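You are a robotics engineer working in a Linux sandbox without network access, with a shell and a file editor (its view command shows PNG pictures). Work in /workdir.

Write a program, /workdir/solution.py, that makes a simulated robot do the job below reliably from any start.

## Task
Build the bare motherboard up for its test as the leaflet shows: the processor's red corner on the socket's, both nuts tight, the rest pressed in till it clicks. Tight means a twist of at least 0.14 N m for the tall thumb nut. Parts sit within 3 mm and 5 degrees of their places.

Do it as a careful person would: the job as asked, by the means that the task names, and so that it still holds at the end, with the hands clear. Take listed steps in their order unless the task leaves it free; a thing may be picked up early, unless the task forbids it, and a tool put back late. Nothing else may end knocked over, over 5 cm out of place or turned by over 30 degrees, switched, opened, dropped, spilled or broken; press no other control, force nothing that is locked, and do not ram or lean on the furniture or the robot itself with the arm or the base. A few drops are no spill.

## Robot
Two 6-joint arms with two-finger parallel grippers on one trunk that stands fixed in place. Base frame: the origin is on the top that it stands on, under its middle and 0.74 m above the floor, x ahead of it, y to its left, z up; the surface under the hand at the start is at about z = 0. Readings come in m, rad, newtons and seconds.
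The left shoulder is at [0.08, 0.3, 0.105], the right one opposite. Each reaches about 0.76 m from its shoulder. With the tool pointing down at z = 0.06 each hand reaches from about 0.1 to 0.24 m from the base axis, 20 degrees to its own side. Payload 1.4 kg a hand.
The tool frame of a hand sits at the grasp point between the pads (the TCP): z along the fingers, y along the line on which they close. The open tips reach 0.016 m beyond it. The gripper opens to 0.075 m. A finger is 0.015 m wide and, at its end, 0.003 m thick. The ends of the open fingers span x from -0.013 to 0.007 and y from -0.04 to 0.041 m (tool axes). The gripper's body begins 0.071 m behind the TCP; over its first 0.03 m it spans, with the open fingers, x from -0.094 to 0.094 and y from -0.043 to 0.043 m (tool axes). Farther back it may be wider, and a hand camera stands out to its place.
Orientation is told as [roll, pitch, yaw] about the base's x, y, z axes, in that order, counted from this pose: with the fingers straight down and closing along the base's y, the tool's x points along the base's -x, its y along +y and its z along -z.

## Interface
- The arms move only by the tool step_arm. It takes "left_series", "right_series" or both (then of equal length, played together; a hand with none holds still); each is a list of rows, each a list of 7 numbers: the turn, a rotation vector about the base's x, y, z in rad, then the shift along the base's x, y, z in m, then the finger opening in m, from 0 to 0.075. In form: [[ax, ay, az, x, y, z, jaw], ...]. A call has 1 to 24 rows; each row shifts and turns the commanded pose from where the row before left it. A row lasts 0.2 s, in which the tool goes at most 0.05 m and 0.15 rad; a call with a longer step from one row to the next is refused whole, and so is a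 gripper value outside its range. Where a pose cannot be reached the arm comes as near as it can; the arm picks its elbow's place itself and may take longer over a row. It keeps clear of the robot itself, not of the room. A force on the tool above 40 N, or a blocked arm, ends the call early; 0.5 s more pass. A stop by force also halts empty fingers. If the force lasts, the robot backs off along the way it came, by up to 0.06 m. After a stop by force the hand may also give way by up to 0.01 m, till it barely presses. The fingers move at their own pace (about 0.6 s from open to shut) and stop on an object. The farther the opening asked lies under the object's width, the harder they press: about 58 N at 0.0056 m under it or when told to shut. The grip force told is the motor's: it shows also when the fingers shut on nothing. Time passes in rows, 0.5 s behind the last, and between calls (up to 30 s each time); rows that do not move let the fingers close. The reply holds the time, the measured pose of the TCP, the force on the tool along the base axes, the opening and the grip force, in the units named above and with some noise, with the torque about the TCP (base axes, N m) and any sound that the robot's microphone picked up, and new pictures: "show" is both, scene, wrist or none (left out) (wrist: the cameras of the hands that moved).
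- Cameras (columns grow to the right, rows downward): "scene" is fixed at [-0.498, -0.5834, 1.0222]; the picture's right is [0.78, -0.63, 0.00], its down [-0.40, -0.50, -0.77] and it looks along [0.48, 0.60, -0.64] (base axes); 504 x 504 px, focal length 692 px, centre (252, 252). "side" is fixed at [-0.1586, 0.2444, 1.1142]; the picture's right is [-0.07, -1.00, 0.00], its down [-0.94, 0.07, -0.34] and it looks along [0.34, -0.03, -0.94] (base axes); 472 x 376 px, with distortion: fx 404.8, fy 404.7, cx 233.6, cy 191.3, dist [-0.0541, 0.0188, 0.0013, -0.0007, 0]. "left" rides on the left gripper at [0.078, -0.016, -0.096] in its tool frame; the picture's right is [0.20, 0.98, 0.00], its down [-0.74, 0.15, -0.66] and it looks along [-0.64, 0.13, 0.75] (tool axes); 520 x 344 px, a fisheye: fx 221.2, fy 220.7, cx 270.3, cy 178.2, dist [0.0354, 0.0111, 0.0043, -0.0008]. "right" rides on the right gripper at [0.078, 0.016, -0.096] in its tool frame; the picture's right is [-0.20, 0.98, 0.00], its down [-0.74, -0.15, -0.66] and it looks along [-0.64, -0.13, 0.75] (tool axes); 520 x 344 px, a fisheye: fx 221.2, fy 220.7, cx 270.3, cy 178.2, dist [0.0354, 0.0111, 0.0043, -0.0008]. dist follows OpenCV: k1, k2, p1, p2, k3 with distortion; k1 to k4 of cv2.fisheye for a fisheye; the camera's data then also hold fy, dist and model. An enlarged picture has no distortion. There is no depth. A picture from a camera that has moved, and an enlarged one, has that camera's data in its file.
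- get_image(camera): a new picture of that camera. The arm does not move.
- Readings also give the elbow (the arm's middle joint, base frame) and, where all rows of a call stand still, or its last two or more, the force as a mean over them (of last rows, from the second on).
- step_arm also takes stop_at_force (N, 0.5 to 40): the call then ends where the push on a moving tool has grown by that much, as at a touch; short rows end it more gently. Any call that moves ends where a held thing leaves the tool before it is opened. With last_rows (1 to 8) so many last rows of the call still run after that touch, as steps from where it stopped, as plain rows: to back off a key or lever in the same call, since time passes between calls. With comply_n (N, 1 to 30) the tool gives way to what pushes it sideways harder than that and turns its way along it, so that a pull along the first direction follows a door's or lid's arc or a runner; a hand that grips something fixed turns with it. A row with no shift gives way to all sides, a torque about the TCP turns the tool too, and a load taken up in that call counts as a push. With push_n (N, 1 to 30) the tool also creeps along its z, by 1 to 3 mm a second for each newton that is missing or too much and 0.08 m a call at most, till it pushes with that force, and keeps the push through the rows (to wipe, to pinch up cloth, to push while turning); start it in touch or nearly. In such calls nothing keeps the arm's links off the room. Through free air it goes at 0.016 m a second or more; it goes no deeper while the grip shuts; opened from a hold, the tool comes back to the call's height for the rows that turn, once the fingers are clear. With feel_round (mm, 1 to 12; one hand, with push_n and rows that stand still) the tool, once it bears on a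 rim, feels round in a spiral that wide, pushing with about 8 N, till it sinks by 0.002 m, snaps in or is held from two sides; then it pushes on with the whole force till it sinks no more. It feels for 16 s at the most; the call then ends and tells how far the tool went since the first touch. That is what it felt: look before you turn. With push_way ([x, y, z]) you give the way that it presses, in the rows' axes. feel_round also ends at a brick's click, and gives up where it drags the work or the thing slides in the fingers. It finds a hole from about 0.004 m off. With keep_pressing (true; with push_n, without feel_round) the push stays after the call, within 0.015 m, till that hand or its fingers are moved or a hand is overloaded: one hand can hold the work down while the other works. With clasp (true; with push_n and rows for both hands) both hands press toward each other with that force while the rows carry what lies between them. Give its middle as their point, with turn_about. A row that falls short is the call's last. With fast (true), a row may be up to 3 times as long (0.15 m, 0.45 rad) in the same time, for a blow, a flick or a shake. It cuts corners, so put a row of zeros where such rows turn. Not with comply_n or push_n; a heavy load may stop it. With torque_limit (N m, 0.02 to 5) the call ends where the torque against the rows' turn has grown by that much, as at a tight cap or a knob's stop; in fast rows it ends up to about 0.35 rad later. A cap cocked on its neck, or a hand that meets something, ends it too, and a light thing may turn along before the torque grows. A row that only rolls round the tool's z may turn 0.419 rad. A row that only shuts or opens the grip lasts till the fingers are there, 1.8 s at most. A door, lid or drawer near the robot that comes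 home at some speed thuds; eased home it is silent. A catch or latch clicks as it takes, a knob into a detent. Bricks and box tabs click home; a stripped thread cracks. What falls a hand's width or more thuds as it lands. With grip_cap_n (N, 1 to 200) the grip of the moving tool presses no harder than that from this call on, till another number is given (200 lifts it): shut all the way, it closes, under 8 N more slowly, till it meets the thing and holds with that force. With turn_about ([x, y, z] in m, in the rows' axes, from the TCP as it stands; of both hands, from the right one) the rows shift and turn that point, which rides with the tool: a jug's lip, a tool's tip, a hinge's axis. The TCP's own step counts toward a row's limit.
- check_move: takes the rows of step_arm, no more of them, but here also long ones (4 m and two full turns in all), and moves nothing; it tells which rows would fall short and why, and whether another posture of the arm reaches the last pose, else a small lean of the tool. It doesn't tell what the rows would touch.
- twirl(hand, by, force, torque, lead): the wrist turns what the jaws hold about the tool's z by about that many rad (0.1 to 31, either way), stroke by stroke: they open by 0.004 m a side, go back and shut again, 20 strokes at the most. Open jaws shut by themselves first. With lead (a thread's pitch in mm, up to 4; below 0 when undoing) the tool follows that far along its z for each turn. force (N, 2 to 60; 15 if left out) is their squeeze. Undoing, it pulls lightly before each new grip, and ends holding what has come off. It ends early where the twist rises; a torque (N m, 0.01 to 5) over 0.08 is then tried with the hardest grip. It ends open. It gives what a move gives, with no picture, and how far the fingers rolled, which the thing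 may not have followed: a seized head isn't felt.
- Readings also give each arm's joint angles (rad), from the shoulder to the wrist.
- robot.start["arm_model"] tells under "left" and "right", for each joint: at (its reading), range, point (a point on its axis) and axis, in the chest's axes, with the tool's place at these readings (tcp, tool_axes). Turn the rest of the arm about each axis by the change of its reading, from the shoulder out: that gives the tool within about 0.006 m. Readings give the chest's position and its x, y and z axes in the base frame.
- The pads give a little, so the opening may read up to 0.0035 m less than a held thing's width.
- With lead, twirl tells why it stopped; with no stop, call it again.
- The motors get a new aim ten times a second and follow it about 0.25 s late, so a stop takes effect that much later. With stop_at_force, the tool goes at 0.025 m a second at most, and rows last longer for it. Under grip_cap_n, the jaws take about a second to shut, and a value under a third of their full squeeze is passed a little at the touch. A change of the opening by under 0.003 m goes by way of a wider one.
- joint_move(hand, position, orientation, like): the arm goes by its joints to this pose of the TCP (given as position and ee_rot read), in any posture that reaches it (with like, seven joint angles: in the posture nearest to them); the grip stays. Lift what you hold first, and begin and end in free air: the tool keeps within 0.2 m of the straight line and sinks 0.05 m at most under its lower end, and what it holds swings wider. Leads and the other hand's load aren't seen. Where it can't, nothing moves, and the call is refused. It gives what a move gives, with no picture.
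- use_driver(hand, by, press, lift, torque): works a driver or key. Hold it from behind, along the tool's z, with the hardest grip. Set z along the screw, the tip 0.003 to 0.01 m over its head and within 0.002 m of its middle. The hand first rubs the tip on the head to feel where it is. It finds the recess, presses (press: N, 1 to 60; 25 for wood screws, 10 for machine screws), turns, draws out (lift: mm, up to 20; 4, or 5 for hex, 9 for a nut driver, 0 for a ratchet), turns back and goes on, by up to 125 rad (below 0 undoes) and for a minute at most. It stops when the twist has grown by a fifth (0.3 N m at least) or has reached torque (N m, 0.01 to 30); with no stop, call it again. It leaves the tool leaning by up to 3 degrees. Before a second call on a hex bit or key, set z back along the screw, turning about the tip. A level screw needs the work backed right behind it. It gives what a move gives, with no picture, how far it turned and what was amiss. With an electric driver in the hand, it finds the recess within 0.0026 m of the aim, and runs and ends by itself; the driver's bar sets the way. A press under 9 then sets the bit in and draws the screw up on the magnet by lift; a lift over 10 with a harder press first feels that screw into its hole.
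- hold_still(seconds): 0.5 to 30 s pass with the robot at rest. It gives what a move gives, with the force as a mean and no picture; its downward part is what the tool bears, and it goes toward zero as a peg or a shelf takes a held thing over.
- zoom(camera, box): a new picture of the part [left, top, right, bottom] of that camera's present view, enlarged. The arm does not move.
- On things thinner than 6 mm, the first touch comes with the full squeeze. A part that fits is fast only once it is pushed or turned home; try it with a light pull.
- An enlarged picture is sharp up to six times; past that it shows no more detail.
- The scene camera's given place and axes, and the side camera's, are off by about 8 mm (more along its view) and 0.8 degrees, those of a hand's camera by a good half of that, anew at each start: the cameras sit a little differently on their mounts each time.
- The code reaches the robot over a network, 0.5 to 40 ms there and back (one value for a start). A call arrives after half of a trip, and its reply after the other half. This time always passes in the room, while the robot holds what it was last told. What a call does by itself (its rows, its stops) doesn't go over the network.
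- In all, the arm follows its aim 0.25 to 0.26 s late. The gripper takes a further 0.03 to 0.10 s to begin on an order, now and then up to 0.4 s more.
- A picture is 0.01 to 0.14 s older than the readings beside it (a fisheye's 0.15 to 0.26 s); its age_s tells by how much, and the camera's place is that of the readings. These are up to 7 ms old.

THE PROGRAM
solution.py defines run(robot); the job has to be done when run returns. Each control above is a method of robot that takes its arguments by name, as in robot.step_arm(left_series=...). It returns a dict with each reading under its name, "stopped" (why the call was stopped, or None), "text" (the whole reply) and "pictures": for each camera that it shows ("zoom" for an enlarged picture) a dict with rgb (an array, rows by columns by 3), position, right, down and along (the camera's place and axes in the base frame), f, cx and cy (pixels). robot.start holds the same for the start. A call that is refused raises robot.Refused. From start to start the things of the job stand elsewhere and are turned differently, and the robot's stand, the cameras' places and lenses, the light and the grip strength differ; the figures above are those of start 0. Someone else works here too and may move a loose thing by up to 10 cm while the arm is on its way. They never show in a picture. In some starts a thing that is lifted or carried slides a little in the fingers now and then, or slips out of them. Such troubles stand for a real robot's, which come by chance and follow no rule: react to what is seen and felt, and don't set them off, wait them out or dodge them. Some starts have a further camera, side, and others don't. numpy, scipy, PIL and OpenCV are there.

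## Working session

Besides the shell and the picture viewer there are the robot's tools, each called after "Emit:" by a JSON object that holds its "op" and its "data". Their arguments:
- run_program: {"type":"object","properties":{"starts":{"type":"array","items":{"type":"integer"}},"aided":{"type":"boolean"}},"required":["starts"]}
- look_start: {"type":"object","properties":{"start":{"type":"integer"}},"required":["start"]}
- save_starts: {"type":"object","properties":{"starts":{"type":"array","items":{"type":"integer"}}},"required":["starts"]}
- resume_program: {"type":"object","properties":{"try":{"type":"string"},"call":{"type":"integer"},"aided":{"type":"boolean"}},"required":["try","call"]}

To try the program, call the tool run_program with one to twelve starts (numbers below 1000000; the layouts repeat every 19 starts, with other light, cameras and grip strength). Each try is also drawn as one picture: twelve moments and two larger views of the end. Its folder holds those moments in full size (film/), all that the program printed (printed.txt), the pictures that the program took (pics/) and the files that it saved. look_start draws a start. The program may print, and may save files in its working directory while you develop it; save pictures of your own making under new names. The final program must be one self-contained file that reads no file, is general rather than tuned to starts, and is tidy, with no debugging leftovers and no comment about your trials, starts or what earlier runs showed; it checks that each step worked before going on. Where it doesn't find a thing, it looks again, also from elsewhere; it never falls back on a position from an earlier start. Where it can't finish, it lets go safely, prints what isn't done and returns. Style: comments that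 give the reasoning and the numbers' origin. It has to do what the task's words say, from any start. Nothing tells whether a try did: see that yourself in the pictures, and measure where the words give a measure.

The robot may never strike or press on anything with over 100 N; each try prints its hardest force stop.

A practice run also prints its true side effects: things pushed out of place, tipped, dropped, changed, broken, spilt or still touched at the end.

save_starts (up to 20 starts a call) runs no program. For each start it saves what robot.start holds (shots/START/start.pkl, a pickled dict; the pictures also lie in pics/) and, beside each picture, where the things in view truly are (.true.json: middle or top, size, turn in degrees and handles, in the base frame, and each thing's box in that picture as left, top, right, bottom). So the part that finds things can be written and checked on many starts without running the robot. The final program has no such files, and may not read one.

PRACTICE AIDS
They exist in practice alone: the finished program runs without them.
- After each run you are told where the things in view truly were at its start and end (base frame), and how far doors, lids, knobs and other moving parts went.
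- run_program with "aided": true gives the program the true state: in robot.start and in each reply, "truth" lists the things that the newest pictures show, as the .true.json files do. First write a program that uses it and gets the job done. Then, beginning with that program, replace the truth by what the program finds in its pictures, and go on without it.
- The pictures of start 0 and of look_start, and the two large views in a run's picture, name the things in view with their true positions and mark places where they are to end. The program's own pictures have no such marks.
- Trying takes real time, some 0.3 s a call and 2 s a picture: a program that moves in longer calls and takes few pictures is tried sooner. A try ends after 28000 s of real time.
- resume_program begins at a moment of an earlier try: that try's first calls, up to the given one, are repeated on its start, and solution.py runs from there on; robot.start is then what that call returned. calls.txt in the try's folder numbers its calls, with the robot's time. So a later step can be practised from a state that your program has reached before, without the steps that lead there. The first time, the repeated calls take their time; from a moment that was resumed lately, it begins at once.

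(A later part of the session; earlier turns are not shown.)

```bash
cd /workdir; cat src/i_search.py src/j_arm.py
```

```text
from h_edges import *


# ---------------------------------------------------------------------------------------------
# Finding: poses are sought at which a shape's colours explain the pictures better than what is
# known to be there. The best of them are then measured by their edges.
# ---------------------------------------------------------------------------------------------

# A pixel's tone is the brightness, red less green, and blue less green of log(value + 12).
# For each of COLOURS: its usual tone and the spread about it, read from pictures.
TONES = np.array([(4.53, -0.265, -0.16, 0.20, 0.03, 0.025), (5.10, 0.03, -0.11, 0.22, 0.025, 0.025),
                  (3.55, 0.00, -0.05, 0.45, 0.06, 0.05), (4.90, 0.02, -0.13, 0.35, 0.04, 0.05),
                  (4.55, -0.05, -0.11, 0.50, 0.11, 0.05), (4.10, 0.95, -0.14, 0.40, 0.30, 0.08),
                  (4.30, 0.20, -1.00, 0.45, 0.10, 0.25), (3.75, 0.33, 0.60, 0.45, 0.13, 0.20),
                  (4.25, -0.38, -0.32, 0.30, 0.11, 0.07), (4.43, -0.28, 0.26, 0.25, 0.11, 0.11)],
                 np.float32)


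def sunflower(count):
    """Evenly spread points: shares from 0 to 1, each with a direction in the plane."""
    angles = np.arange(count) * np.pi * (3 - np.sqrt(5))
    return (np.arange(count)[:, None] + 0.5) / count, np.c_[np.cos(angles), np.sin(angles)]


@lru_cache(None)
def looks(shape, count=64):
    """Ways all round a shape, and for each the points that show, their colours and their area."""
    share, round_about = sunflower(150)
    ways = np.c_[2 * np.sqrt(share * (1 - share)) * round_about, 1 - 2 * share]
    share, round_about = sunflower(12 * count)
    points, colours, areas = [], [], []
    for axes in facing(ways):
        eye = shape.middle + 20 * shape.radius * axes[:, 2]
        rays = shape.middle - eye + shape.radius * np.sqrt(share) * round_about @ axes[:, :2].T
        reach, colour = shape.cast(eye, rays)
        hits = np.flatnonzero(colour >= 0)
        some = hits[np.linspace(0, len(hits) - 1, count).astype(int)]
        points.append(eye + reach[some, None] * rays[some])
        colours.append(colour[some])
        areas.append(np.pi * shape.radius ** 2 * len(hits) / len(rays))
    return ways, np.array(points, np.float32), np.array(colours), np.array(areas)


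class Evidence:
    """A view at half its size. For each pixel: the log likelihood of each colour (`fits`) and of
    what is known to be there (`known`), and how far off that is."""

    def __init__(self, view):
        self.view = view
        small = cv2.resize(view.rgb, None, fx=0.5, fy=0.5, interpolation=cv2.INTER_AREA)
        red, green, blue = np.moveaxis(np.log(small + np.float32(12)), -1, 0)
        tones = np.stack([(red + green + blue) / 3, red - green, blue - green], -1)
        self.depth = np.full(red.shape, np.inf)
        colour = self.paint(view.blockers)
        # Mat and table tell this picture's exposure and colour cast.
        plain = np.isin(colour, (0, 1))
        if plain.mean() > 0.05:
            tones -= np.clip(np.median(tones[plain] - TONES[colour[plain], :3], 0),
                             (-0.6, -0.08, -0.08), (0.6, 0.08, 0.08))
        # Student's law, since shadows and glare are common, over a floor for what is none of these.
        off = (tones[..., None, :] - TONES[:, :3]) / TONES[:, 3:]
        fits = (1 + dot(off, off) / 5) ** -4 / TONES[:, 3:].prod(1)
        fits[..., COLOURS.index('metal')] += 0.3 * fits[..., :2].sum(-1)  # it mirrors mat and table
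        fits = np.log(fits + 1)
        self.fits = np.dstack([fits, fits.max(-1)]).astype(np.float16)
        self.known = np.zeros(red.shape, np.float32)
        self.explain(colour)

    def rays(self):
        pixels = 2 * np.stack(np.indices(self.depth.shape)[::-1], -1).reshape(-1, 2) + 0.5
        return np.c_[(pixels - self.view.centre) / self.view.f, np.ones(len(pixels))] @ self.view.camera[:3, :3].T

    def paint(self, bodies):
        depth, colour = (a.reshape(self.depth.shape) for a in cast(self.view.eye, self.rays(), bodies))
        colour[depth > self.depth] = -1
        self.depth = np.minimum(depth, self.depth)
        return colour

    def explain(self, colour):
        """Counts these colours as known, also a little beside where they are expected."""
        for k in np.unique(colour[colour >= 0]):
            near = cv2.dilate(np.uint8(colour == k), np.ones((3, 3))) > 0
            self.known[near] = np.maximum(self.known, self.fits[..., k])[near]

    def weigh(self, shape, frames):
        """For each pose: the log odds for it times its area, and how well this view shows it."""
        ways, points, colours, areas = looks(shape)
        view, result = self.view, np.zeros((2, len(frames)))
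        centres = apply(frames, shape.middle)
        sharp = np.minimum(view.f * max(MM, shape.radius / 60) / norm(centres - view.eye), 1) ** 2
        some = np.flatnonzero(view.holds(view.pixels(centres), -30) & (sharp > 0.2))
        way = np.argmax(np.einsum('nij,ni->nj', frames[some, :3, :3], view.eye - centres[some]) @ ways.T, 1)
        x, y, z = np.moveaxis(apply(np.float32(inv(view.camera) @ frames[some]), points[way]), -1, 0)
        column, row = (np.int32((view.f * along / np.maximum(z, 0.01) + centre + 0.5) / 2)
                       for along, centre in zip((x, y), view.centre.tolist()))
        height, width = self.depth.shape
        shows = (row > 0) & (row < height) & (column > 0) & (column < width)
        pixel = (row * width + column) * shows
        shows &= z < self.depth.ravel()[pixel] + 3 * MM
        odds = self.fits.ravel()[pixel * len(COLOURS) + colours[way]] - self.known.ravel()[pixel]
        result[:, some] = sharp[some] * [(np.clip(odds, -3, 3) * shows).mean(1) * areas[way], shows.mean(1)]
        return result

    def clues(self, shape):
        """The rays of the pixels whose surroundings speak for the shape's colours, and how much."""
        shares = np.bincount(looks(shape)[2].ravel(), minlength=len(COLOURS))
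        odds = sum(np.sqrt(shares[k] / shares.sum()) * np.clip(self.fits[..., k] - self.known - 1, 0, 2)
                   for k in np.flatnonzero(shares))
        strength = (cv2.blur(odds, (3, 3)) ** 2).ravel()
        return self.rays()[strength > 0.1], strength[strength > 0.1]


def support(evidence, shape, frames):
    odds, shown = sum(each.weigh(shape, frames) for each in evidence)
    return odds / (shown + 0.5)


def ground(points):
    """The height of the table, the mat or the board under these points."""
    on_mat, on_board = ((np.abs(points - shape.middle) < shape.half)[..., :2].all(-1) for shape in (MAT, BOARD))
    return np.where(on_board, PCB_TOP - 6, MAT_TOP * on_mat) * MM


def grounded(shape, frames, dropped):
    """The poses lifted out of the ground; those marked as dropped are also let down onto it."""
    points = apply(frames, shape.edge_points[:48])
    rise = (ground(points) - points[..., 2]).max(-1)
    return shifted(frames, np.where(dropped, rise, np.maximum(rise, 0))[:, None] * Z)


def climb(evidence, shape, frames, counts, random, loose=True):
    """Lets each pose try random steps, ever smaller, and keeps ever fewer of the best."""
    for size, count in zip(np.geomspace(0.45, 0.05, len(counts)), counts):
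        steps = random.normal(size=(5, len(frames), 6)) * size * random.random((5, len(frames), 1))
        level = (random.random(steps.shape[:2]) < 0.5) | (not loose)
        steps[level] *= (0, 0, 1.5, 1, 1, 0)
        steps[0], level[0] = 0, False
        steps[..., 3:] *= 0.7 * shape.radius
        tried = (nudged(frames @ pose(shape.middle), steps) @ pose(-shape.middle)).reshape(-1, 4, 4)
        tried = grounded(shape, tried, level.ravel()) if loose else tried
        scores = support(evidence, shape, tried).reshape(5, -1)
        best = np.argsort(-scores.max(0))[:count]
        frames, scores = tried.reshape(5, -1, 4, 4)[scores.argmax(0)[best], best], scores.max(0)[best]
    return frames, scores


SIDES = pose(turn=Rotation.create_group('O').as_matrix())  # the 24 ways to lay down a box


def candidates(evidence, kind, random):
    """A few unlike poses of a loose part that its colours speak for."""
    shape, count = kind.shape, 4000
    clues = [each.clues(shape) for each in evidence]
    eyes = np.concatenate([0 * rays + each.view.eye for each, (rays, _) in zip(evidence, clues)])
    rays, strength = map(np.concatenate, zip(*clues))
    strength *= rays[:, 2] < -0.3
    if not strength.any():
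        return []
    chosen = random.choice(len(rays), count, p=strength / strength.sum())
    places = eyes[chosen] + rays[chosen] * ((random.uniform(0.005, 0.045, count) - eyes[chosen, 2]) / rays[chosen, 2])[:, None]
    sides = np.where(random.random((count, 1, 1)) < 0.3, np.eye(4), SIDES[random.integers(24, size=count)])
    frames = pose(places, rot(np.outer(random.uniform(0, 2 * np.pi, count), Z))) @ sides @ pose(-shape.middle)
    frames = grounded(shape, frames, True)
    frames = frames[np.argsort(-support(evidence, shape, frames))[:300]]
    frames = climb(evidence, shape, frames, (200, 120, 80, 50, 30, 20, 10, 10), random)[0]
    # Colours hardly tell one side from another, so the best pose is tried on all of its sides.
    frames = np.r_[frames, frames[0] @ pose(shape.middle) @ SIDES @ pose(-shape.middle)]
    frames, scores = climb(evidence, shape, frames, [len(frames)] * 20, random)
    unlike = []
    for frame in frames[scores > 0.6 * max(scores[0], 0)]:
        if all(gap_between(frame @ kind.turns, other)[1].min() > 0.35 for other in unlike):
            unlike.append(frame)
    return unlike[:12]


def best_fit(evidence, shape, guesses, doubt):
    """The guess that edges and colours bear out best, as measured: pose, covariance, and its worth
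    from 0 to about 1."""
    fits = []
    for guess in guesses:
        shown = np.array([each.weigh(shape, guess[None])[1, 0] * each.view.f / norm(each.view.eye - guess[:3, 3])
                          for each in evidence])
        views = [evidence[k].view for k in np.argsort(-shown)[:3] if shown[k] > 0.4 * shown.max()]
        if views:
            frame, left, qualities = measure(views, shape, guess, carried(doubt, -guess[:3, :3] @ shape.middle))
            fits.append((frame, left, qualities.mean()))
    if not fits:
        return None, None, 0.0
    frames, doubts, qualities = map(np.array, zip(*fits))
    odds = support(evidence, shape, frames) / looks(shape)[3].mean()
    best = np.argmax(qualities + 0.2 * odds)
    best_fit.last = np.c_[qualities, odds], best, frames
    return frames[best], doubts[best], qualities[best]
from h_edges import *


# ---------------------------------------------------------------------------------------------
# Moving an arm and looking with its camera
# ---------------------------------------------------------------------------------------------

class Trouble(Exception):
    """A step did not work. What was in hand is made safe, and the step is begun anew."""


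class Arm:
    """An arm of the bench.

    `aim` and `read` are its commanded and read tool poses in the base frame, `tool` the true one
    in the world. `load` is the thing in its fingers and `hold` that thing's pose in the tool."""

    # Drawn back and high, out of the way of the cameras and of the other arm.
    RESTING = np.array([0, -0.45, 1.5, 1.35, 0, 0])
    # About how far (m) a radian of each joint moves the farthest part of the hand.
    LEVERS = np.array([0.45, 0.45, 0.35, 0.25, 0.2, 0.14])
    # The joints' stiffness (N m per rad), from the torques read while pressing.
    STIFFNESS = np.array([80, 80, 80, 10, 10, 10])
    # What the calibration leaves unexplained, at the tool.
    WOBBLE = spread(0.002, 0.4 * MM)

    def __init__(self, bench, side):
        start = bench.robot.start
        self.bench, self.side, self.lens = bench, side, start['pictures'][side]
        self.linkage = Linkage(start['arm_model'][side], np.array(start['chest position']))
        eye = inv(read_pose(start, side)) @ camera_pose(self.lens)
        self.calibration = Calibration(self.linkage, eye)
        self.q, self.came = self.linkage.solve(read_pose(start, side))[0], 0.0
        self.note(start)
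        self.aim, self.jaw, self.adrift = self.read, self.opening, False
        self.load = self.hold = None

    def note(self, reply):
        self.read, self.opening = read_pose(reply, self.side), reply[self.side + '_opening']
        self.twist = reply[self.side + '_torque'][2]
        q = self.linkage.solve(self.read)[0]
        self.came = np.clip(self.came + (q[0] - self.q[0]) / 0.003, -1, 1)
        self.q, self.tool = q, self.calibration.tool(q, self.came)

    def skeleton(self, q):
        """The tool's pose, and shoulder, elbow, the forearm's two ends and the swing motor's."""
        true, base = q + self.calibration.joint_errors(q), self.calibration.base()
        tool, points, axes = self.linkage.chain(true)
        shoulder, elbow, pitch, wrist = (points[..., k, :] for k in (1, 2, 3, 4))
        crook = elbow + 0.06 * np.cross(unit(pitch - elbow), axes[..., 2, :])
        joints = np.stack([shoulder, elbow, crook, pitch, wrist - 0.065 * axes[..., 4, :], wrist], -2)
        return base @ tool @ self.calibration.hand(), apply(base, joints)

    def bodies(self):
        """The arm as something that is in the way."""
        joints = self.skeleton(self.q)[1]
        links = [(shape, pose(joints[k], facing(joints[k + 1] - joints[k])))
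                 for k, shape in ((0, LINK), (2, LINK), (4, MOTOR))]
        return hand_bodies(self.tool, self.opening) + links

    def clearance(self, q, opening, bodies, most=10 * MM, loaded=False):
        """The least distance of the arm in these postures from the bodies and from itself."""
        tool, joints = self.skeleton(q)
        hand, links = hand_centres(tool, opening), LINK_BALLS @ joints
        centres, radii = [hand, links], [HAND_RADII, np.full(len(LINK_BALLS), LINK_RADIUS)]
        if loaded and self.load:
            centres.append(apply(tool @ self.hold, self.load.shape.edge_points[:150]))
            radii.append(np.zeros(centres[-1].shape[-2]))
        own = norm(hand[..., OUTER_BALLS, None, :] - links[..., None, :7, :]) - LINK_RADIUS
        own = (own.min(-1) - HAND_RADII[OUTER_BALLS]).min(-1)
        return np.minimum(own, clearance(np.concatenate(centres, -2), np.concatenate(radii), bodies, most))

    def play(self, aims, **options):
        """Sends these aims as rows, with the fingers told to be at `jaw`."""
        aims = np.array([self.aim, *aims])
        rows = [[*map(float, step), float(np.clip(self.jaw, 0, WIDEST))]
                for step in step_between(aims[:-1], aims[1:])]
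        for first in range(0, len(rows), 24):
            options[self.side + '_series'] = rows[first:first + 24]
            reply = self.bench.call('step_arm', **options)
            if reply['stopped']:
                self.aim, self.adrift = self.read, True
                raise Trouble(reply['stopped'])
        self.aim = aims[-1]

    def renew_aim(self):
        """Rows only add to the commanded pose, and a stop leaves it in doubt. A joint move to where
        the hand already is states it outright."""
        reply = self.bench.call('hold_still', seconds=0.5)
        self.aim = self.read
        try:
            self.bench.call('joint_move', hand=self.side, position=list(reply[self.side + '_position']),
                            orientation=list(reply[self.side + '_ee_rot']),
                            like=list(reply[self.side + '_joint angles']))
        except self.bench.robot.Refused:
            return
        self.adrift = False

    def follow(self, postures):
        """Goes through postures by straight joint moves, in rows a tenth short of their limits."""
        aims = []
        for start, end in zip([self.linkage.solve(self.aim)[0], *postures], postures):
            for count in itertools.count(1):
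                tools = self.linkage.tool(np.linspace(start, end, count + 1))
                shift, turn = gap_between(tools[:-1], tools[1:])
                if shift.max() < 0.045 and turn.max() < 0.135:
                    break
            # A short last row lets the lagging arm catch up before it turns a corner.
            aims += [*tools[1:-1], self.linkage.tool(end + (start - end) * 0.2 / count), tools[-1]]
        self.play(aims)

    def slide(self, aim, pace=15 * MM, rest=0):
        """Moves the aim along a straight line at this pace a row, and rests there for some rows."""
        step = step_between(self.aim, aim)
        count = int(max(norm(step[3:]) / pace, norm(step[:3]) / 0.1)) + 1
        self.play([*nudged(self.aim, np.outer(np.arange(count) + 1, step / count))] + [aim] * rest)

    def route(self, goal, margin):
        """Postures that lead to the goal this far clear of everything, or less near tight ends.

        Two trees of straight moves grow from the ends, toward random postures, till they meet."""
        bodies, ends = self.bench.bodies(self) + self.bench.unseen, np.array([self.q, goal])
        opening = self.opening if self.load else max(self.opening, self.jaw)
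        tight = self.clearance(ends, opening, bodies, margin, True) - 1 * MM

        def advance(a, b):
            q = np.linspace(a, b, int(np.abs(a - b) @ self.LEVERS / margin) + 2)
            wanted = np.minimum((tight + 0.1 * norm((q[:, None] - ends) * self.LEVERS)).min(1), margin)
            for first in range(0, len(q), 12):
                free = self.clearance(q[first:first + 12], opening, bodies, margin, True) >= wanted[first:first + 12]
                if not free.all():
                    return q[max(first + np.argmin(free) - 2, 0)]
            return b

        if advance(self.q, goal) is goal:
            return [goal]
        random, trees = self.bench.random, [[[self.q]], [[goal]]]
        for tree in trees:
            lifted, room = self.calibration.posture(shifted(self.calibration.tool(tree[0][0]), 0.05 * Z))
            tree += [tree[0] + [advance(tree[0][0], lifted)]] if room > 0.02 else []
        for wild in np.linspace(0.2, 1.2, 100):
            via = self.q + random.uniform(-0.1, 1.1) * (goal - self.q)
            via[1:5] += random.uniform(0.1, 2.5 * wild) * (self.RESTING - via)[1:5] / (1 + wild)
            via = np.clip(via + random.normal(size=6) * 0.3 * wild ** 2,
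                          self.linkage.low + 0.1, self.linkage.high - 0.1)
            for tree in trees:
                nearest = min(tree, key=lambda path: norm((path[-1] - via) * self.LEVERS) * random.uniform(1, 2))
                tree.append(nearest + [advance(nearest[-1], via)])
            if all(tree[-1][-1] is via for tree in trees):
                path, short = trees[0][-1] + trees[1][-1][-2::-1], [0]
                while short[-1] < len(path) - 1:
                    short.append(next(k for k in range(len(path) - 1, 0, -1)
                                      if k == short[-1] + 1 or advance(path[short[-1]], path[k]) is path[k]))
                return [path[k] for k in short[1:]]
        return None

    def travel(self, goal):
        """Goes to a posture by a free way. Friction leaves a joint up to 0.03 rad short."""
        for allowed in (0.02, 0.05, 0.05):
            if np.abs(goal - self.q).max() > allowed:
                way = self.route(goal, 15 * MM) or self.route(goal, 7 * MM)
                if not way:
                    raise Trouble('the %s arm finds no free way' % self.side)
                self.follow(way)
                if self.adrift or np.abs(goal - self.q).max() > 0.05:
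                    self.bench.log('AGAIN', (goal - self.q) * 1e3)
                    self.renew_aim()
        if np.abs(goal - self.q).max() > 0.1:
            raise Trouble('the %s arm did not get where it was sent' % self.side)

    def posture(self, tool):
        q, room = self.calibration.posture(tool)
        if room < -0.05:
            raise Trouble('out of the %s arm\'s reach' % self.side)
        return q

    def glide(self, tool, pace=15 * MM):
        """A straight move to a near pose."""
        self.slide(self.linkage.tool(self.posture(tool)), pace)

    def settle(self, tool, point=TIP * Z, within=(0.6 * MM,) * 3, angle=0.008):
        """Glides to a pose and corrects until a point of the tool is that near along the world's axes.

        The joints stick and slip by some thousandths of a radian, so each correction is a new
        throw; the demands ease a little with each."""
        self.glide(tool, 8 * MM)
        wanted = self.aim
        for tries in range(20):
            miss = (apply(tool, point) - apply(self.tool, point)) / within
            if max(norm(miss[:2]), abs(miss[2]), gap_between(self.tool, tool)[1] / angle) < 1 + tries / 10:
                return
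            here = self.linkage.tool(self.calibration.posture(self.tool)[0])
            self.slide(nudged(self.aim, step_between(here, wanted)))
            if gap_between(self.aim, wanted)[0] > 10 * MM:
                break
        raise Trouble('the %s hand is held off its place' % self.side)

    def leaning(self, tool, point, force):
        """The aim with which a point of the tool, held at this pose, presses with this force alone.

        The wrist is far softer than the rest, so an aim that is merely too deep would tip the hand."""
        q = self.posture(tool)
        read, points, axes = self.linkage.chain(q)
        torques = force @ np.cross(axes, apply(read, point) - points).T
        return self.linkage.tool(q + torques / self.STIFFNESS)

    def set_jaw(self, jaw, **options):
        self.jaw = jaw
        self.play([self.aim] * 2, **options)

    def view(self, points, *sought):
        """An enlarged picture that takes in these points."""
        self.bench.wait()
        camera = self.tool @ self.calibration.eye
        local = apply(inv(camera), points)
        flat = np.clip(local[:, :2] / np.maximum(local[:, 2:], 0.01), -1.1, 1.1)
        corners = np.array(list(itertools.product(*zip(flat.min(0), flat.max(0)))))
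        angle = np.arctan(norm(corners))[:, None]
        bent = unit(corners) * angle * (1 + self.lens['dist'][0] * angle ** 2) * self.lens['f']
        # The enlarged picture spans the box's corners, so the innermost of them bound the box.
        left, top, right, bottom = bent[:2, 0].max(), bent[::2, 1].max(), bent[2:, 0].min(), bent[1::2, 1].min()
        picture = self.bench.zoom(self.side, np.array([left, top]), np.array([right, bottom]))
        doubt = (self.calibration.camera_covariance(self.q, self.came)
                 + carried(self.WOBBLE, camera[:3, 3] - self.tool[:3, 3]))
        blockers = self.bench.bodies(self, *sought) + hand_bodies(self.tool, self.opening)[:2]
        return View(picture, camera, doubt, blockers)

    def viewpoint(self, points, distance, earlier=(), sought=()):
        """The best posture from which to see these points, and its cost.

        Best is near to the present posture, about that far off, unlike the earlier eyes, and not
        from straight above, where flat faces glare."""
        random, count, target = self.bench.random, 4000, points.mean(0)
        out = target - apply(self.bench.base, self.linkage.foot)
        angles = random.normal(size=(3, count, 1)) * [[[0.5]], [[0.4]], [[1.3]]]
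        turns = (rot(Z * np.arctan2(out[1], out[0])) @ rot(Y * (angles[0] - 0.25)) @ rot(X * angles[1])
                 @ rot(Z * angles[2]) @ np.diag([-1.0, 1, -1]))
        # The camera sees past its own fingertips from 0.25 rad above its axis on.
        rays = unit(random.uniform((-0.3, -0.65, 1), (0.3, -0.4, 1), (count, 3)))
        far = np.exp(random.uniform(-0.4, 1.1, count) * random.random(count))
        ahead = apply(self.calibration.eye, rays * (distance * far)[:, None])
        tools = pose(target - np.einsum('nij,nj->ni', turns, ahead), turns)
        q, room = self.calibration.posture(tools)
        eyes = apply(tools, self.calibration.eye[:3, 3])
        ways = unit(eyes - target)
        costs = (1.5 * norm((q - self.q) * self.LEVERS) + 2 * np.abs(np.log(far))
                 + 4 * (np.arcsin(ways[:, 2]) - 55 * DEG) ** 2 + np.where(room > 0.1, 0, np.inf))
        for eye in earlier:
            costs += 2 * np.exp(-(norm(ways - unit(eye - target)) / 0.5) ** 2)
        best = np.argsort(costs)[:min(np.isfinite(costs).sum(), 150)]
        bodies = self.bench.bodies(self) + self.bench.unseen
        gaps = self.clearance(q[best], max(self.opening, self.jaw), bodies, 20 * MM, True)
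        best = best[gaps >= 20 * MM][:20]
        if not len(best):
            return None, np.inf
        blockers = self.bench.bodies(self, *sought)
        costs = costs[best] + [4 * hidden(points, eye, blockers).mean() for eye in eyes[best]]
        return q[best[np.argmin(costs)]], costs.min()

    def learn_from(self, view, tries=40):
        """Fits the board in a view. Gives its pose there, and improves the calibration by it."""
        seen, left, quality = fit_edges(view, BOARD, np.eye(4), carried(view.doubt, -view.eye), tries, 700)
        if quality < 0.45:
            return None
        camera = inv(seen) @ view.camera
        doubt = carried(left, view.eye) + carried(self.WOBBLE, view.eye - self.tool[:3, 3])
        self.calibration.sights.append((self.q, self.came, camera, whitener(doubt)))
        self.calibration.learn()
        self.tool = self.calibration.tool(self.q, self.came)
        return self.tool @ self.calibration.eye @ inv(camera)

    def find_fingers(self):
        """Sets the camera's place on the hand by a look at the fingers, wide and nearly shut."""
        eye = self.calibration.eye
        views = []
        for jaw in (WIDEST, 20 * MM):
            self.set_jaw(jaw)
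            shape = hand_bodies(self.tool, self.opening)[0][0]
            view = self.view(apply(self.tool, around(shape.corners[shape.corners[:, 2] > -0.02], 10 * MM)))
            view.camera, view.blockers = eye, [(PALM, np.eye(4))]
            views.append((view, shape))
        frame, doubt = np.eye(4), carried(spread(0.003, 5 * MM), -eye[:3, 3])
        for view, shape in views:
            frame, doubt, quality = fit_edges(view, shape, frame, 2 * doubt, 300)
        if quality > 0.4:
            self.calibration.eye = inv(frame) @ eye
        return quality > 0.4
```

```bash
cd /workdir; cat src/k_bench.py src/l_plan.py
```

```text
from j_arm import *


# ---------------------------------------------------------------------------------------------
# The bench: the robot, and what is known of the things on the table
# ---------------------------------------------------------------------------------------------

class Thing:
    """One part: its pose and that pose's covariance where known, and its seat once it is fitted."""

    def __init__(self, kind):
        self.kind, self.shape, self.name = kind, kind.shape, kind.name
        self.pose = self.doubt = self.seat = None

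    def points(self, reach=0.0):
        return around(apply(self.pose, self.shape.edge_points[:40]), reach)


class Bench:
    def __init__(self, robot):
        self.robot, self.random = robot, np.random.default_rng(0)
        self.arms = [Arm(self, side) for side in ('left', 'right')]
        self.things = [Thing(kind) for kind in KINDS for _ in kind.seats]
        self.base, self.still, self.clicks = np.eye(4), True, 0
        self.unseen = [(UNSEEN, np.eye(4))]

    def set_base(self, base):
        self.base = base
        for arm in self.arms:
            arm.calibration.told_base = base
            arm.tool = arm.calibration.tool(arm.q)

    def other(self, arm):
        return self.arms[arm is self.arms[0]]

    def call(self, control, **arguments):
        reply = getattr(self.robot, control)(**arguments)
        for arm in self.arms:
            arm.note(reply)
            if arm.load:
                arm.load.pose = arm.tool @ arm.hold
        self.still = control == 'hold_still'
        self.clicks += bool(re.search('heard:.*(snap|click)', reply['text']))
        return reply

    def wait(self):
        """A hand's picture is a quarter of a second old, so the arm must have stood that long."""
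        if not self.still:
            self.call('hold_still', seconds=0.5)

    def zoom(self, camera, first, last):
        """The enlarged picture between two corners, in pixels from the camera's centre."""
        lens = self.robot.start['pictures'][camera]
        centre, size = np.array([lens['cx'], lens['cy']]), np.array(lens['rgb'].shape[1::-1])
        half = np.clip((last - first) / 2, size[0] / 16, size / 2)
        middle = np.clip(centre + (first + last) / 2, half, size - half)
        box = [int(edge) for edge in np.r_[middle - half, middle + half]]
        return self.robot.zoom(camera=camera, box=box)['pictures']['zoom']

    def bodies(self, *without):
        """The (shape, pose) of everything known, but for these things, and these arms with their loads."""
        without += tuple(arm.load for arm in self.arms if arm in without)
        bodies = STATION + [(MAST, self.base)]
        for arm in self.arms:
            bodies.append((FOOT, arm.calibration.base() @ pose(arm.linkage.foot)))
            bodies += [] if arm in without else arm.bodies()
        return bodies + [(thing.shape, thing.pose) for thing in self.things
                         if thing.pose is not None and thing not in without]

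    def calibrate(self, arm):
        """Looks at the board from one side after another, till the arm's errors are known."""
        corners, eyes = BOARD.edge_points[:60], []
        for _ in range(14):
            q = arm.viewpoint(corners, 0.23, eyes)[0]
            if q is None:
                continue
            arm.travel(q)
            view = arm.view(corners)
            eyes.append(view.eye)
            arm.learn_from(view, 40 if len(arm.calibration.sights) > 2 else 300)
            if len(arm.calibration.sights) >= 8:
                return
        raise Trouble('the %s hand does not see the board well' % arm.side)

    def survey(self, arm, places):
        """Views in which each of these places shows from two sides, at a millimetre a pixel."""
        wanted, views, shown = np.ones(len(places)), [], []
        patches = norm(places[:, None] - places) < 0.13
        while (patches @ wanted).max(initial=0) > 3:
            gains = patches @ wanted
            patch = patches[np.argmax(np.sqrt(gains) - 10 * norm(places - arm.tool[:3, 3]) - 99 * (gains <= 3))]
            patch = patch & (wanted > 0.1 * wanted[patch].max())
            earlier = [view.eye for view, mask in zip(views, shown) if mask[patch].mean() > 0.3]
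            q = arm.viewpoint(places[patch], 0.27, earlier)[0]
            wanted[patch] *= 0.6
            if q is None:
                continue
            arm.travel(q)
            view = arm.view(around(places[patch], 0.08))
            mask = (view.holds(view.pixels(places), 20) & ~view.blocked(places)
                    & (norm(places - view.eye) < 1.3 * MM * view.f))
            wanted[mask] *= np.where(patch, 0.33, 0.2)[mask]
            views.append(view)
            shown.append(mask)
            self.log('survey', arm.side, patch.sum(), mask.sum(), view.f, view=view)
        self.log('covered', np.bincount(np.sum(shown, 0)) if shown else 0)
        return views

    def places(self, arm):
        """Points over the free table that are nearer to this arm than to the other."""
        places = np.array(list(itertools.product(np.arange(-270, 241, 30), np.arange(-420, 461, 30), [20]))) * MM
        fixed = [body for body in self.bodies(*self.arms) if body[0] in (SURROUNDINGS, MAST, FOOT)]
        places = places[clearance(places[:, None], 0.0, fixed) > 0]
        places[(np.abs(places[:, :2]) < BOARD.half[:2]).all(1), 2] += PCB_TOP * MM
        own, other = (norm(places - apply(self.base, a.linkage.foot)) for a in (arm, self.other(arm)))
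        return places[own < other]
from k_bench import *


# ---------------------------------------------------------------------------------------------
# Planning the grips that take a part from where it lies to its seat. Costs stand for risk: about
# 0.5 for a good grip, about 1 for a millimetre of clearance, 2.5 for a change of grip.
# ---------------------------------------------------------------------------------------------

STANDOFF = 30 * MM  # a hand comes and goes this far along its fingers
SLACK = 5 * MM      # and is opened this much wider than its grip
REGRIP = 2.5


def backed(tool, by=STANDOFF):
    return tool @ pose(-by * Z)


def gap_cost(gap):
    return np.where(gap > -0.2 * MM, 1.5 / (np.maximum(gap / MM, -0.2) + 0.5), np.inf)


def room_cost(room):
    return np.where(room > 0.04, 0.05 / np.maximum(room, 0.04), np.inf)


def reach_costs(bench, thing, frame, lift):
    """For each arm and grip, the cost of getting the hand to the part at this pose, and both away."""
    tools, widths, _ = thing.kind.grips
    costs = np.full((2, len(tools)), np.inf)
    downward = np.flatnonzero((frame @ tools)[:, 2, 2] < -0.4)
    at = frame @ tools[downward]
    way = np.stack([backed(at, by) for by in (0, 0.3 * STANDOFF, 0.6 * STANDOFF, STANDOFF)]
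                   + [shifted(at, lift * Z)], 1)
    for arm, row in zip(bench.arms, costs):
        q, room = arm.calibration.posture(way)
        within = room.min(1) > 0.04
        if within.any():
            grips = downward[within]
            bodies = bench.bodies(thing, *bench.arms)
            gaps = arm.clearance(q[within], widths[grips, None] + SLACK, bodies, 8 * MM).min(1)
            row[grips] = gap_cost(gaps) + room_cost(room[within].min(1)) + 1 + at[within, 2, 2]
    return costs


@lru_cache(None)
def sharing_costs(kind):
    """For each two grips, the cost of having both hands on the part at once."""
    tools, widths, _ = kind.grips
    centres = hand_centres(tools, widths + SLACK)
    # Only the fingers are placed to the millimetre; the rest of the hands keep farther apart.
    radii = HAND_RADII + np.clip(-0.15 * HAND_BALLS[:, 2], 0, 12 * MM)
    gaps = np.full((len(tools),) * 2, -1.0)
    for k, (tool, width) in enumerate(zip(tools, widths)):
        apart = np.flatnonzero(tools[:k, :3, 2] @ tool[:3, 2] < 0.55)
        if len(apart):
            gaps[k, apart] = clearance(centres[apart], radii, hand_bodies(tool, width + SLACK), 8 * MM)
    return 2 * gap_cost(np.maximum(gaps, gaps.T) - 0.5 * MM)


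def meeting_pose(bench, thing, grips):
    """A pose of the part in the air at which the left and the right hand can take these grips."""
    tools, widths, _ = thing.kind.grips
    random, count = bench.random, 4000
    places = apply(bench.base, random.uniform((0.17, -0.1, 0.13), (0.38, 0.1, 0.33), (count, 3)))
    frames = pose(places, Rotation.random(count, random).as_matrix()) @ pose(-thing.shape.middle)
    rooms = np.ones(count)
    for arm, grip in zip(bench.arms, grips):
        for by in (0, 1.5 * STANDOFF):
            rooms = np.minimum(rooms, arm.calibration.posture(backed(frames @ tools[grip], by))[1])
            frames, rooms = frames[rooms > 0.12], rooms[rooms > 0.12]
    bodies = bench.bodies(thing, *bench.arms)
    for frame in frames[np.argsort(-rooms)[:30]]:
        if all(arm.clearance(arm.posture(backed(frame @ tools[grip], by)), widths[grip], bodies, 25 * MM) >= 25 * MM
               for arm, grip in zip(bench.arms, grips) for by in (0, 1.5 * STANDOFF)):
            return frame
    return None


def free_spots(bench, thing):
    """Level places on the mat or the table with room for the part and the fingers."""
    spots = np.array(list(itertools.product(np.arange(-220, 130, 15), np.arange(-310, 311, 15), [0]))) * MM
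    reach = norm(thing.shape.half[:2]) + 8 * MM
    outside = (np.abs(spots - MAT.middle) - MAT.half)[:, :2].max(1)
    spots[outside < 0, 2] = MAT_TOP * MM
    spots = spots[np.abs(outside) > reach]
    bodies = [body for body in bench.bodies(thing, *bench.arms) if body[0] not in (MAT, TABLE)]
    return spots[clearance(spots[:, None] + 10 * MM * Z, reach, bodies, 12 * MM) >= 12 * MM]


def resting_poses(bench, thing):
    """Where the part may be stood upright for a new grip: between the arms, or in front of one."""
    spots = free_spots(bench, thing)
    if not thing.kind.stands or not len(spots):
        return []
    wanted = apply(bench.base, np.array([(0.22, 0, 0), (0.25, 0.15, 0), (0.25, -0.15, 0)]))
    spots = spots[np.unique(norm(spots - wanted[:, None]).argmin(1))]
    return [pose(spot, rot(Z * yaw)) for spot in spots for yaw in np.arange(8) * np.pi / 4]


def plan_grips(bench, thing, seat, shunned):
    """The cheapest chain of (how, arm, grip, the part's pose) that ends in the seat.

    It begins with the grip of the hand that holds the part, if one does. `shunned` adds a cost to
    each arm's grips that have gone wrong before."""
    kind = thing.kind
    tools, _, own = kind.grips
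    own = own + shunned
    holder = next((arm for arm in bench.arms if arm.load is thing), None)
    if holder:
        first = np.full(own.shape, np.inf)
        shift, turn = gap_between(tools, inv(holder.hold))
        first[bench.arms.index(holder), np.argmin(shift + 0.03 * turn)] = 0
    else:
        first = reach_costs(bench, thing, thing.pose, STANDOFF)
    goals = pose(seat) @ kind.turns
    lasts = np.array([reach_costs(bench, thing, shifted(goal, kind.drop * Z), kind.entry + 15 * MM)
                      for goal in goals])
    # A part goes in best from straight above its middle.
    lasts += 3 * (1 + tools[:, 2, 2]) + norm(apply(tools, 0.7 * TIP * Z)[:, :2]) / 0.04
    direct = (first + own + lasts.min(0)).min() < 2 * REGRIP
    rests = [] if direct else resting_poses(bench, thing)
    resting = np.array([reach_costs(bench, thing, rest, STANDOFF) for rest in rests] + [np.inf * np.ones_like(own)])
    sharing = np.full((len(tools),) * 2, np.inf) if direct else sharing_costs(kind).copy()
    meetings = {}
    for _ in range(60):
        # ahead[k] is the cost from each grip on, with k changes of grip at the most.
        ahead = [own + lasts.min(0)]
        for _ in range(3):
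            handed = np.array([(sharing + ahead[-1][1]).min(1), (sharing.T + ahead[-1][0]).min(1)])
            rested = (resting + (resting + ahead[-1]).min((1, 2), keepdims=True)).min(0)
            ahead.append(np.minimum(ahead[0], own + REGRIP + np.minimum(handed, rested)))
        total = first + ahead.pop()
        if not np.isfinite(total.min()):
            break
        side, grip = np.unravel_index(np.argmin(total), total.shape)
        chain = [('hold' if holder else 'pick', bench.arms[side], grip, thing.pose)]
        while ahead and chain[-1][3] is not None:
            later = ahead.pop()
            handed = (sharing.T if side else sharing)[grip] + later[1 - side]
            rested = resting[:, side, grip, None, None] + resting + later
            if lasts[:, side, grip].min() <= REGRIP + min(handed.min(), rested.min()):
                break
            if rested.min() < handed.min():
                rest, side, grip = np.unravel_index(np.argmin(rested), rested.shape)
                chain.append(('rest', bench.arms[side], grip, rests[rest]))
                continue
            pair = (np.argmin(handed), grip) if side else (grip, np.argmin(handed))
            if pair not in meetings:
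                meetings[pair] = meeting_pose(bench, thing, pair)
            if meetings[pair] is None:
                left, right = (gap_between(tools, tools[k])[1] < 0.1 for k in pair)
                sharing[np.ix_(left, right)] = np.inf
            side, grip = 1 - side, pair[1 - side]
            chain.append(('hand', bench.arms[side], grip, meetings[pair]))
        if chain[-1][3] is not None:
            bench.plan_cost = total.min()
            return chain + [('seat', bench.arms[side], grip, goals[np.argmin(lasts[:, side, grip])])]
    raise Trouble('no grip takes it to its seat')
```

```bash
cd /workdir; cat src/m_handle.py; cat dev/exp2.py
```

```text
from l_plan import *


# ---------------------------------------------------------------------------------------------
# Handling
# ---------------------------------------------------------------------------------------------

def in_tool_axes(tool, turn, shift, origin):
    """A pose covariance from spreads about and along the tool's axes, at its pads."""
    doubt = carried(spread(np.array(turn), np.array(shift) * MM), turn=tool[:3, :3])
    return carried(doubt, origin[:3, 3] - apply(tool, 0.7 * TIP * Z))


def check_hold(arm):
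    """Measures how the load sits in the fingers. They centre it and set its turn about their own
    length, but it may have slid or swung between them."""
    thing = arm.load
    arm.bench.wait()
    if arm.opening < arm.width - max(1 * MM, 0.2 * arm.width):
        arm.load = None
        raise Trouble('it has slipped out of the fingers')
    view = arm.view(thing.points(10 * MM), thing)
    guess = arm.tool @ arm.grasp
    fits = [fit_edges(view, thing.shape, guess, in_tool_axes(arm.tool, turn, shift, guess), tries)
            for turn, shift, tries in (((0.01, 0.015, 0.005), (0.8, 0.25, 0.6), 30), ((0.03, 0.15, 0.01), (4, 0.3, 4), 200))]
    slid = int(fits[1][2] > fits[0][2] + 0.06)
    frame, doubt, quality = fits[slid]
    arm.bench.log('hold', thing.name, [round(f[2], 2) for f in fits], step_between(arm.grasp, inv(arm.tool) @ frame) / MM, view=view, thing=(thing.shape, frame))
    if quality < 0.3:
        raise Trouble('it does not sit in the fingers as it should')
    thing.pose, arm.hold = frame, inv(arm.tool) @ frame
    arm.grasp = arm.hold if slid else arm.grasp


def overlap(shape, tool):
    """How far a hand must back off from a grip till its fingers are past the part."""
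    x, _, z = apply(inv(tool), shape.edge_points).T
    return np.max(np.interp(x / MM, (-55, -9, 10, 40), (-43, 16, 16, -43)) * MM - z)


def take(arm, thing, grip):
    """Comes to the thing, looks at it once more from there, and shuts the fingers on it."""
    tool, width = thing.kind.grips[0][grip], thing.kind.grips[1][grip]
    arm.jaw = width + SLACK
    arm.travel(arm.posture(backed(thing.pose @ tool)))
    view = arm.view(thing.points(10 * MM), thing)
    doubt = thing.doubt + carried(view.doubt, thing.pose[:3, 3] - view.eye)
    seen, _, quality = fit_edges(view, thing.shape, thing.pose, doubt)
    arm.bench.log('take', thing.name, round(quality, 2), step_between(thing.pose, seen) / MM, view=view, thing=(thing.shape, seen))
    if quality < 0.35:
        raise Trouble('it is no longer where it was seen')
    target = seen @ tool
    arm.settle(backed(target, min(overlap(thing.shape, tool) + 6 * MM, STANDOFF)), within=(1.2 * MM,) * 3, angle=0.015)
    arm.settle(target, within=(0.9 * MM, 0.9 * MM, 0.6 * MM), angle=0.015)
    # Shutting centres the part and squares it to the pads; the rest of the miss stays.
    miss = step_between(pose(TIP * Z), inv(target) @ arm.tool @ pose(TIP * Z)) * [1, 1, 0, 1, 0, 1]
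    arm.set_jaw(0)
    arm.bench.log('shut', arm.opening / MM, width / MM, miss / MM)
    if abs(arm.opening + 1 * MM - width) > 3 * MM or arm.opening < 0.2 * MM:
        raise Trouble('the fingers did not shut on it')
    arm.load, arm.width = thing, arm.opening
    arm.hold = arm.grasp = inv(backed(tool @ nudged(pose(TIP * Z), miss), TIP))


def let_go(arm):
    arm.set_jaw(arm.width + SLACK + 1 * MM)
    arm.load = None
    arm.glide(backed(arm.tool))


def pick(arm, thing, grip):
    take(arm, thing, grip)
    arm.glide(shifted(arm.tool, STANDOFF * Z), 6 * MM)
    check_hold(arm)


def hand_over(giver, taker, thing, grip, frame):
    giver.travel(giver.posture(frame @ inv(giver.hold)))
    check_hold(giver)
    camera = giver.tool @ giver.calibration.eye
    thing.doubt = (carried(giver.calibration.camera_covariance(giver.q, giver.came), thing.pose[:3, 3] - camera[:3, 3])
                   + spread(0.01, 1 * MM))
    take(taker, thing, grip)
    let_go(giver)
    check_hold(taker)


def hover(arm, goal):
    """Brings the load to just over its seat. Gives the seat's pose as this arm has it there."""
    thing, entry = arm.load, arm.load.kind.entry
    arm.travel(arm.posture(shifted(goal, (entry + 15 * MM) * Z) @ inv(arm.hold)))
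    board = arm.learn_from(arm.view(around(goal[:3, 3], 0.09)))
    arm.bench.log('board', None if board is None else step_between(goal, board @ goal) / MM)
    thing.pose = arm.tool @ arm.hold
    goal = goal if board is None else board @ goal
    check_hold(arm)
    for above, within in ((7 * MM, (1 * MM, 1 * MM, 3 * MM)), (2.5 * MM, (0.5 * MM, 0.5 * MM, 1.2 * MM))):
        arm.settle(shifted(goal, (entry + above) * Z) @ inv(arm.hold), arm.hold[:3, 3], within)
    return goal
import os; os.environ['OMP_NUM_THREADS']='1'
from exp1 import *
def begin(robot,st):
    b=Bench(robot); b.log=robot.log; b.set_base(pose(-board_at(st)+[.015,-.015,0])); L,R=b.arms
    R.slide(nudged(R.aim,[0,-.35,0,0,0,.11]),.03); L.slide(shifted(L.aim,.02*Z))
    for a in (R,L):
        a.travel(np.r_[a.q[0]*.5,Arm.RESTING[1:]]); e=a.calibration.eye; ok=a.find_fingers(); b.log('fingers',a.side,ok,step_between(e,a.calibration.eye)/MM)
    for a in (L,R):
        b.calibrate(a); c=a.calibration
        b.log('cal',len(c.sights),np.abs([step_between(c.camera(q,k)@inv(C),np.eye(4)) for q,k,C,_ in c.sights]).mean(0)/MM)
        b.survey(a,b.places(a))
        a.travel(Arm.RESTING)
    r0=R.read; b.log('before',step_between(R.aim,R.read)/MM); R.renew_aim(); b.log('renew',R.adrift,step_between(r0,R.read)/MM); R.play([R.aim]*2); b.log('renew',step_between(r0,R.read)/MM)
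    b.unseen=[]
    return b
def tr(b,name):
    return [((np.array(x['centre'])-board_at(b.st)-NAMES[name].shape.middle)/MM,x['yaw'],x['tilt']) for x in b.robot.truth if x['name']==name]
def tighten(b,a,th,goal,most):
    up=pose((0,0,(37-8+16)*MM),np.diag([-1.,1,-1]))
    def span(a):
        yaws=np.arange(0,6.28,.05); q,room=a.calibration.posture(goal@turned(np.outer(yaws,Z))@up); mid=yaws[np.argmin(np.abs(q[:,5]))]
        yaws=mid+np.arange(-1.75,1.76,.125); q,room=a.calibration.posture(shifted(goal,.015*Z)@turned(np.outer(yaws,Z))@up)
        runs=[r[room[r]>.03] for r in np.split(np.arange(len(yaws)),np.flatnonzero(room<=.03))]; r=max(runs,key=len); return yaws[r][::-1],room[r].sum()
    rise=max(th.pose[2,3]-goal[2,3],0)
    def tools(r): return shifted(goal,r*Z)@turned(np.outer(yaws,Z))@up
    def aims(r): return a.linkage.tool(a.calibration.posture(tools(r))[0])
    a.set_jaw(.028); a.load=None; a.glide(backed(a.tool,.018))
    v=a.view(th.points(.012),th); G,_,qq=fit_edges(v,th.shape,shifted(goal,rise*Z),spread(.05,.002),100); b.log('nut on',qq,step_between(goal,G)/MM,tr(b,'tall thumb nut'),view=v,thing=(th.shape,G))
    a=max(b.arms,key=lambda a:span(a)[1]); yaws=span(a)[0]; b.log('yaws',a.side,len(yaws)); b.other(a).travel(Arm.RESTING); a.jaw=.028
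    a.travel(a.posture(tools(rise+.02)[0])); a.settle(tools(rise+.012)[0],within=(1.5*MM,)*3,angle=.02); hard=0
    for s in range(14):
        a.settle(tools(rise)[0],within=(1.2*MM,)*3,angle=.02); a.set_jaw(0,grip_cap_n=10); out=[]
        A=aims(rise-.003)
        for k in range(1,len(A),7):
            a.play(A[k:k+7]); r=b.robot.last; out.append((a.twist*1e3,step_between(a.aim,a.read)[2]*1e3,(a.tool[2,3]-tools(0)[0,2,3])*1e3))
        rise=max(a.tool[2,3]-tools(0)[0,2,3],0); out=np.array(out); g=r[a.side+'_grasp_force']
        a.set_jaw(.028)
        v=a.view(th.points(.012),th); G,_,qq=fit_edges(v,th.shape,shifted(goal,rise*Z),spread(.03,.002),100)
        b.log('stroke',s,'tq',out[:,0],'lag',out[:,1],'z',out[:,2],'g',g,'seen',qq,step_between(goal,G)[[0,1,5]]/MM,tr(b,'tall thumb nut'),view=v,thing=(th.shape,G))
        a.play(aims(rise+.005)[::-1])
        hard+=out[-1,0]>130
        if hard>=2: break
    dump((b,th,goal),'ck_%d_tight.pkl'%b.robot.n)
    a.settle(tools(0)[0],within=(1.2*MM,)*3,angle=.02); a.set_jaw(0,grip_cap_n=200); out=[]; T0=tools(0)[0]
    for k in range(1,25):
        a.glide(nudged(T0,[0,0,-.015*k,0,0,0])); out.append((a.twist*1e3,step_between(T0,a.tool)[2]*1e3))
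        if a.twist>most: break
    b.log('final',np.array(out).T)
    a.glide(a.tool); a.set_jaw(.028); a.glide(backed(a.tool))
def do(b,th,t,seat):
    inspect(b,th,t); K=th.kind; sh=np.zeros((2,len(K.grips[0])))
    if K is FRAME and b.st%2==0: sh+=5*(apply(K.grips[0],TIP*Z)[:,2]>.003)
    chain=plan_grips(b,th,seat,sh)
    b.log('plan',b.plan_cost,[(h,a.side,int(g)) for h,a,g,f in chain])
    for how,a,g,F in chain:
        if how!='hand': 
            if not b.other(a).load: b.other(a).travel(Arm.RESTING)
        if how=='pick': pick(a,th,g)
        if how=='pick' and K is FRAME:
            dump((b,th,chain),'ck_%d_frame.pkl'%b.robot.n); b.call('hold_still',seconds=6); check_hold(a)
        if how=='hand': hand_over(b.other(a),a,th,g,F)
        if how=='rest':
            h=[x for x in b.arms if x.load][0]; h.travel(h.posture(shifted(F,.02*Z)@inv(h.hold))); h.settle(shifted(F,.003*Z)@inv(h.hold),within=(2*MM,2*MM,MM)); h.glide(shifted(h.tool,-.004*Z),2*MM); let_go(h); th.pose=F; th.doubt=spread(.02,.002)
            if h is not a: h.travel(Arm.RESTING)
            pick(a,th,g)
        if how=='seat':
            goal=hover(a,F); where(b,a,goal,'hover'); dump((b,th,goal),'ck_%d_hover.pkl'%b.robot.n)
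            pt=a.hold[:3,3]; n0=b.clicks
            def level(): return shifted(goal,max(th.pose[2,3]-goal[2,3],-3*MM)*Z)@inv(a.hold)
            a.slide(shifted(a.aim,-min(K.entry+4*MM,9*MM)*Z),2.5*MM); where(b,a,goal,'down')
            if K.entry>.01 and th.pose[2,3]-goal[2,3]<K.entry-.003: a.slide(shifted(a.aim,-(K.entry-K.drop-5*MM)*Z),2.5*MM); where(b,a,goal,'down2')
            a.slide(a.leaning(level(),pt,-3*Z),4*MM); where(b,a,goal,'3N')
            a.play(a.leaning(level(),pt,np.array([(1.2*np.cos(x),1.2*np.sin(x),-2.5) for x in np.arange(8)*np.pi/3]+[(0,0,-3)]))); where(b,a,goal,'wiggle')
            if K is NUT:
                a.glide(level()); tighten(b,a,th,goal,1.5 if b.st%3==0 and seat[1]<0 else .35)
            else:
                if K in (FAN,) or (K in (COOLER,PROCESSOR) and b.st%2):
                  for f in (8,14,20):
                    a.slide(a.leaning(level(),pt,-f*Z),10*MM,2); where(b,a,goal,'push%d'%f)
                    if b.clicks>n0: break
                a.glide(level()); let_go(a)
            th.pose=F; v=a.view(th.points(.012),th); G,_,q=fit_edges(v,th.shape,goal,spread(.03,.002),100)
            b.log('seated?',q,step_between(goal,G)/MM,tr(b,t['name']),view=v,thing=(th.shape,G))
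def run(robot):
    st=int(os.getcwd().split('start')[-1].split('_')[0]); robot=Rec(robot)
    b=begin(robot,st%19); b.st=st%19; T=[t for t in truth(st%19) if t['name'] in NAMES]; todo=[]
    for th in b.things:
        t=next((t for t in T if NAMES[t['name']] is th.kind),None)
        if t is None: continue
        T=[x for x in T if x is not t]; R=hyps(t)[0][0]; th.pose=pose(t['at']-R@th.shape.middle,R)
        if th.kind in (PROCESSOR,FRAME,COOLER,NUT,FAN): todo.append((th,t,th.kind.seats[sum(x[0].kind is th.kind for x in todo)]))
    b.todo=todo
    while b.todo:
        dump(b,'ck_%d.pkl'%robot.n); th,t,seat=b.todo.pop(0)
        try: do(b,th,t,seat)
        except Trouble as e:
            b.log('TROUBLE',e); return
```

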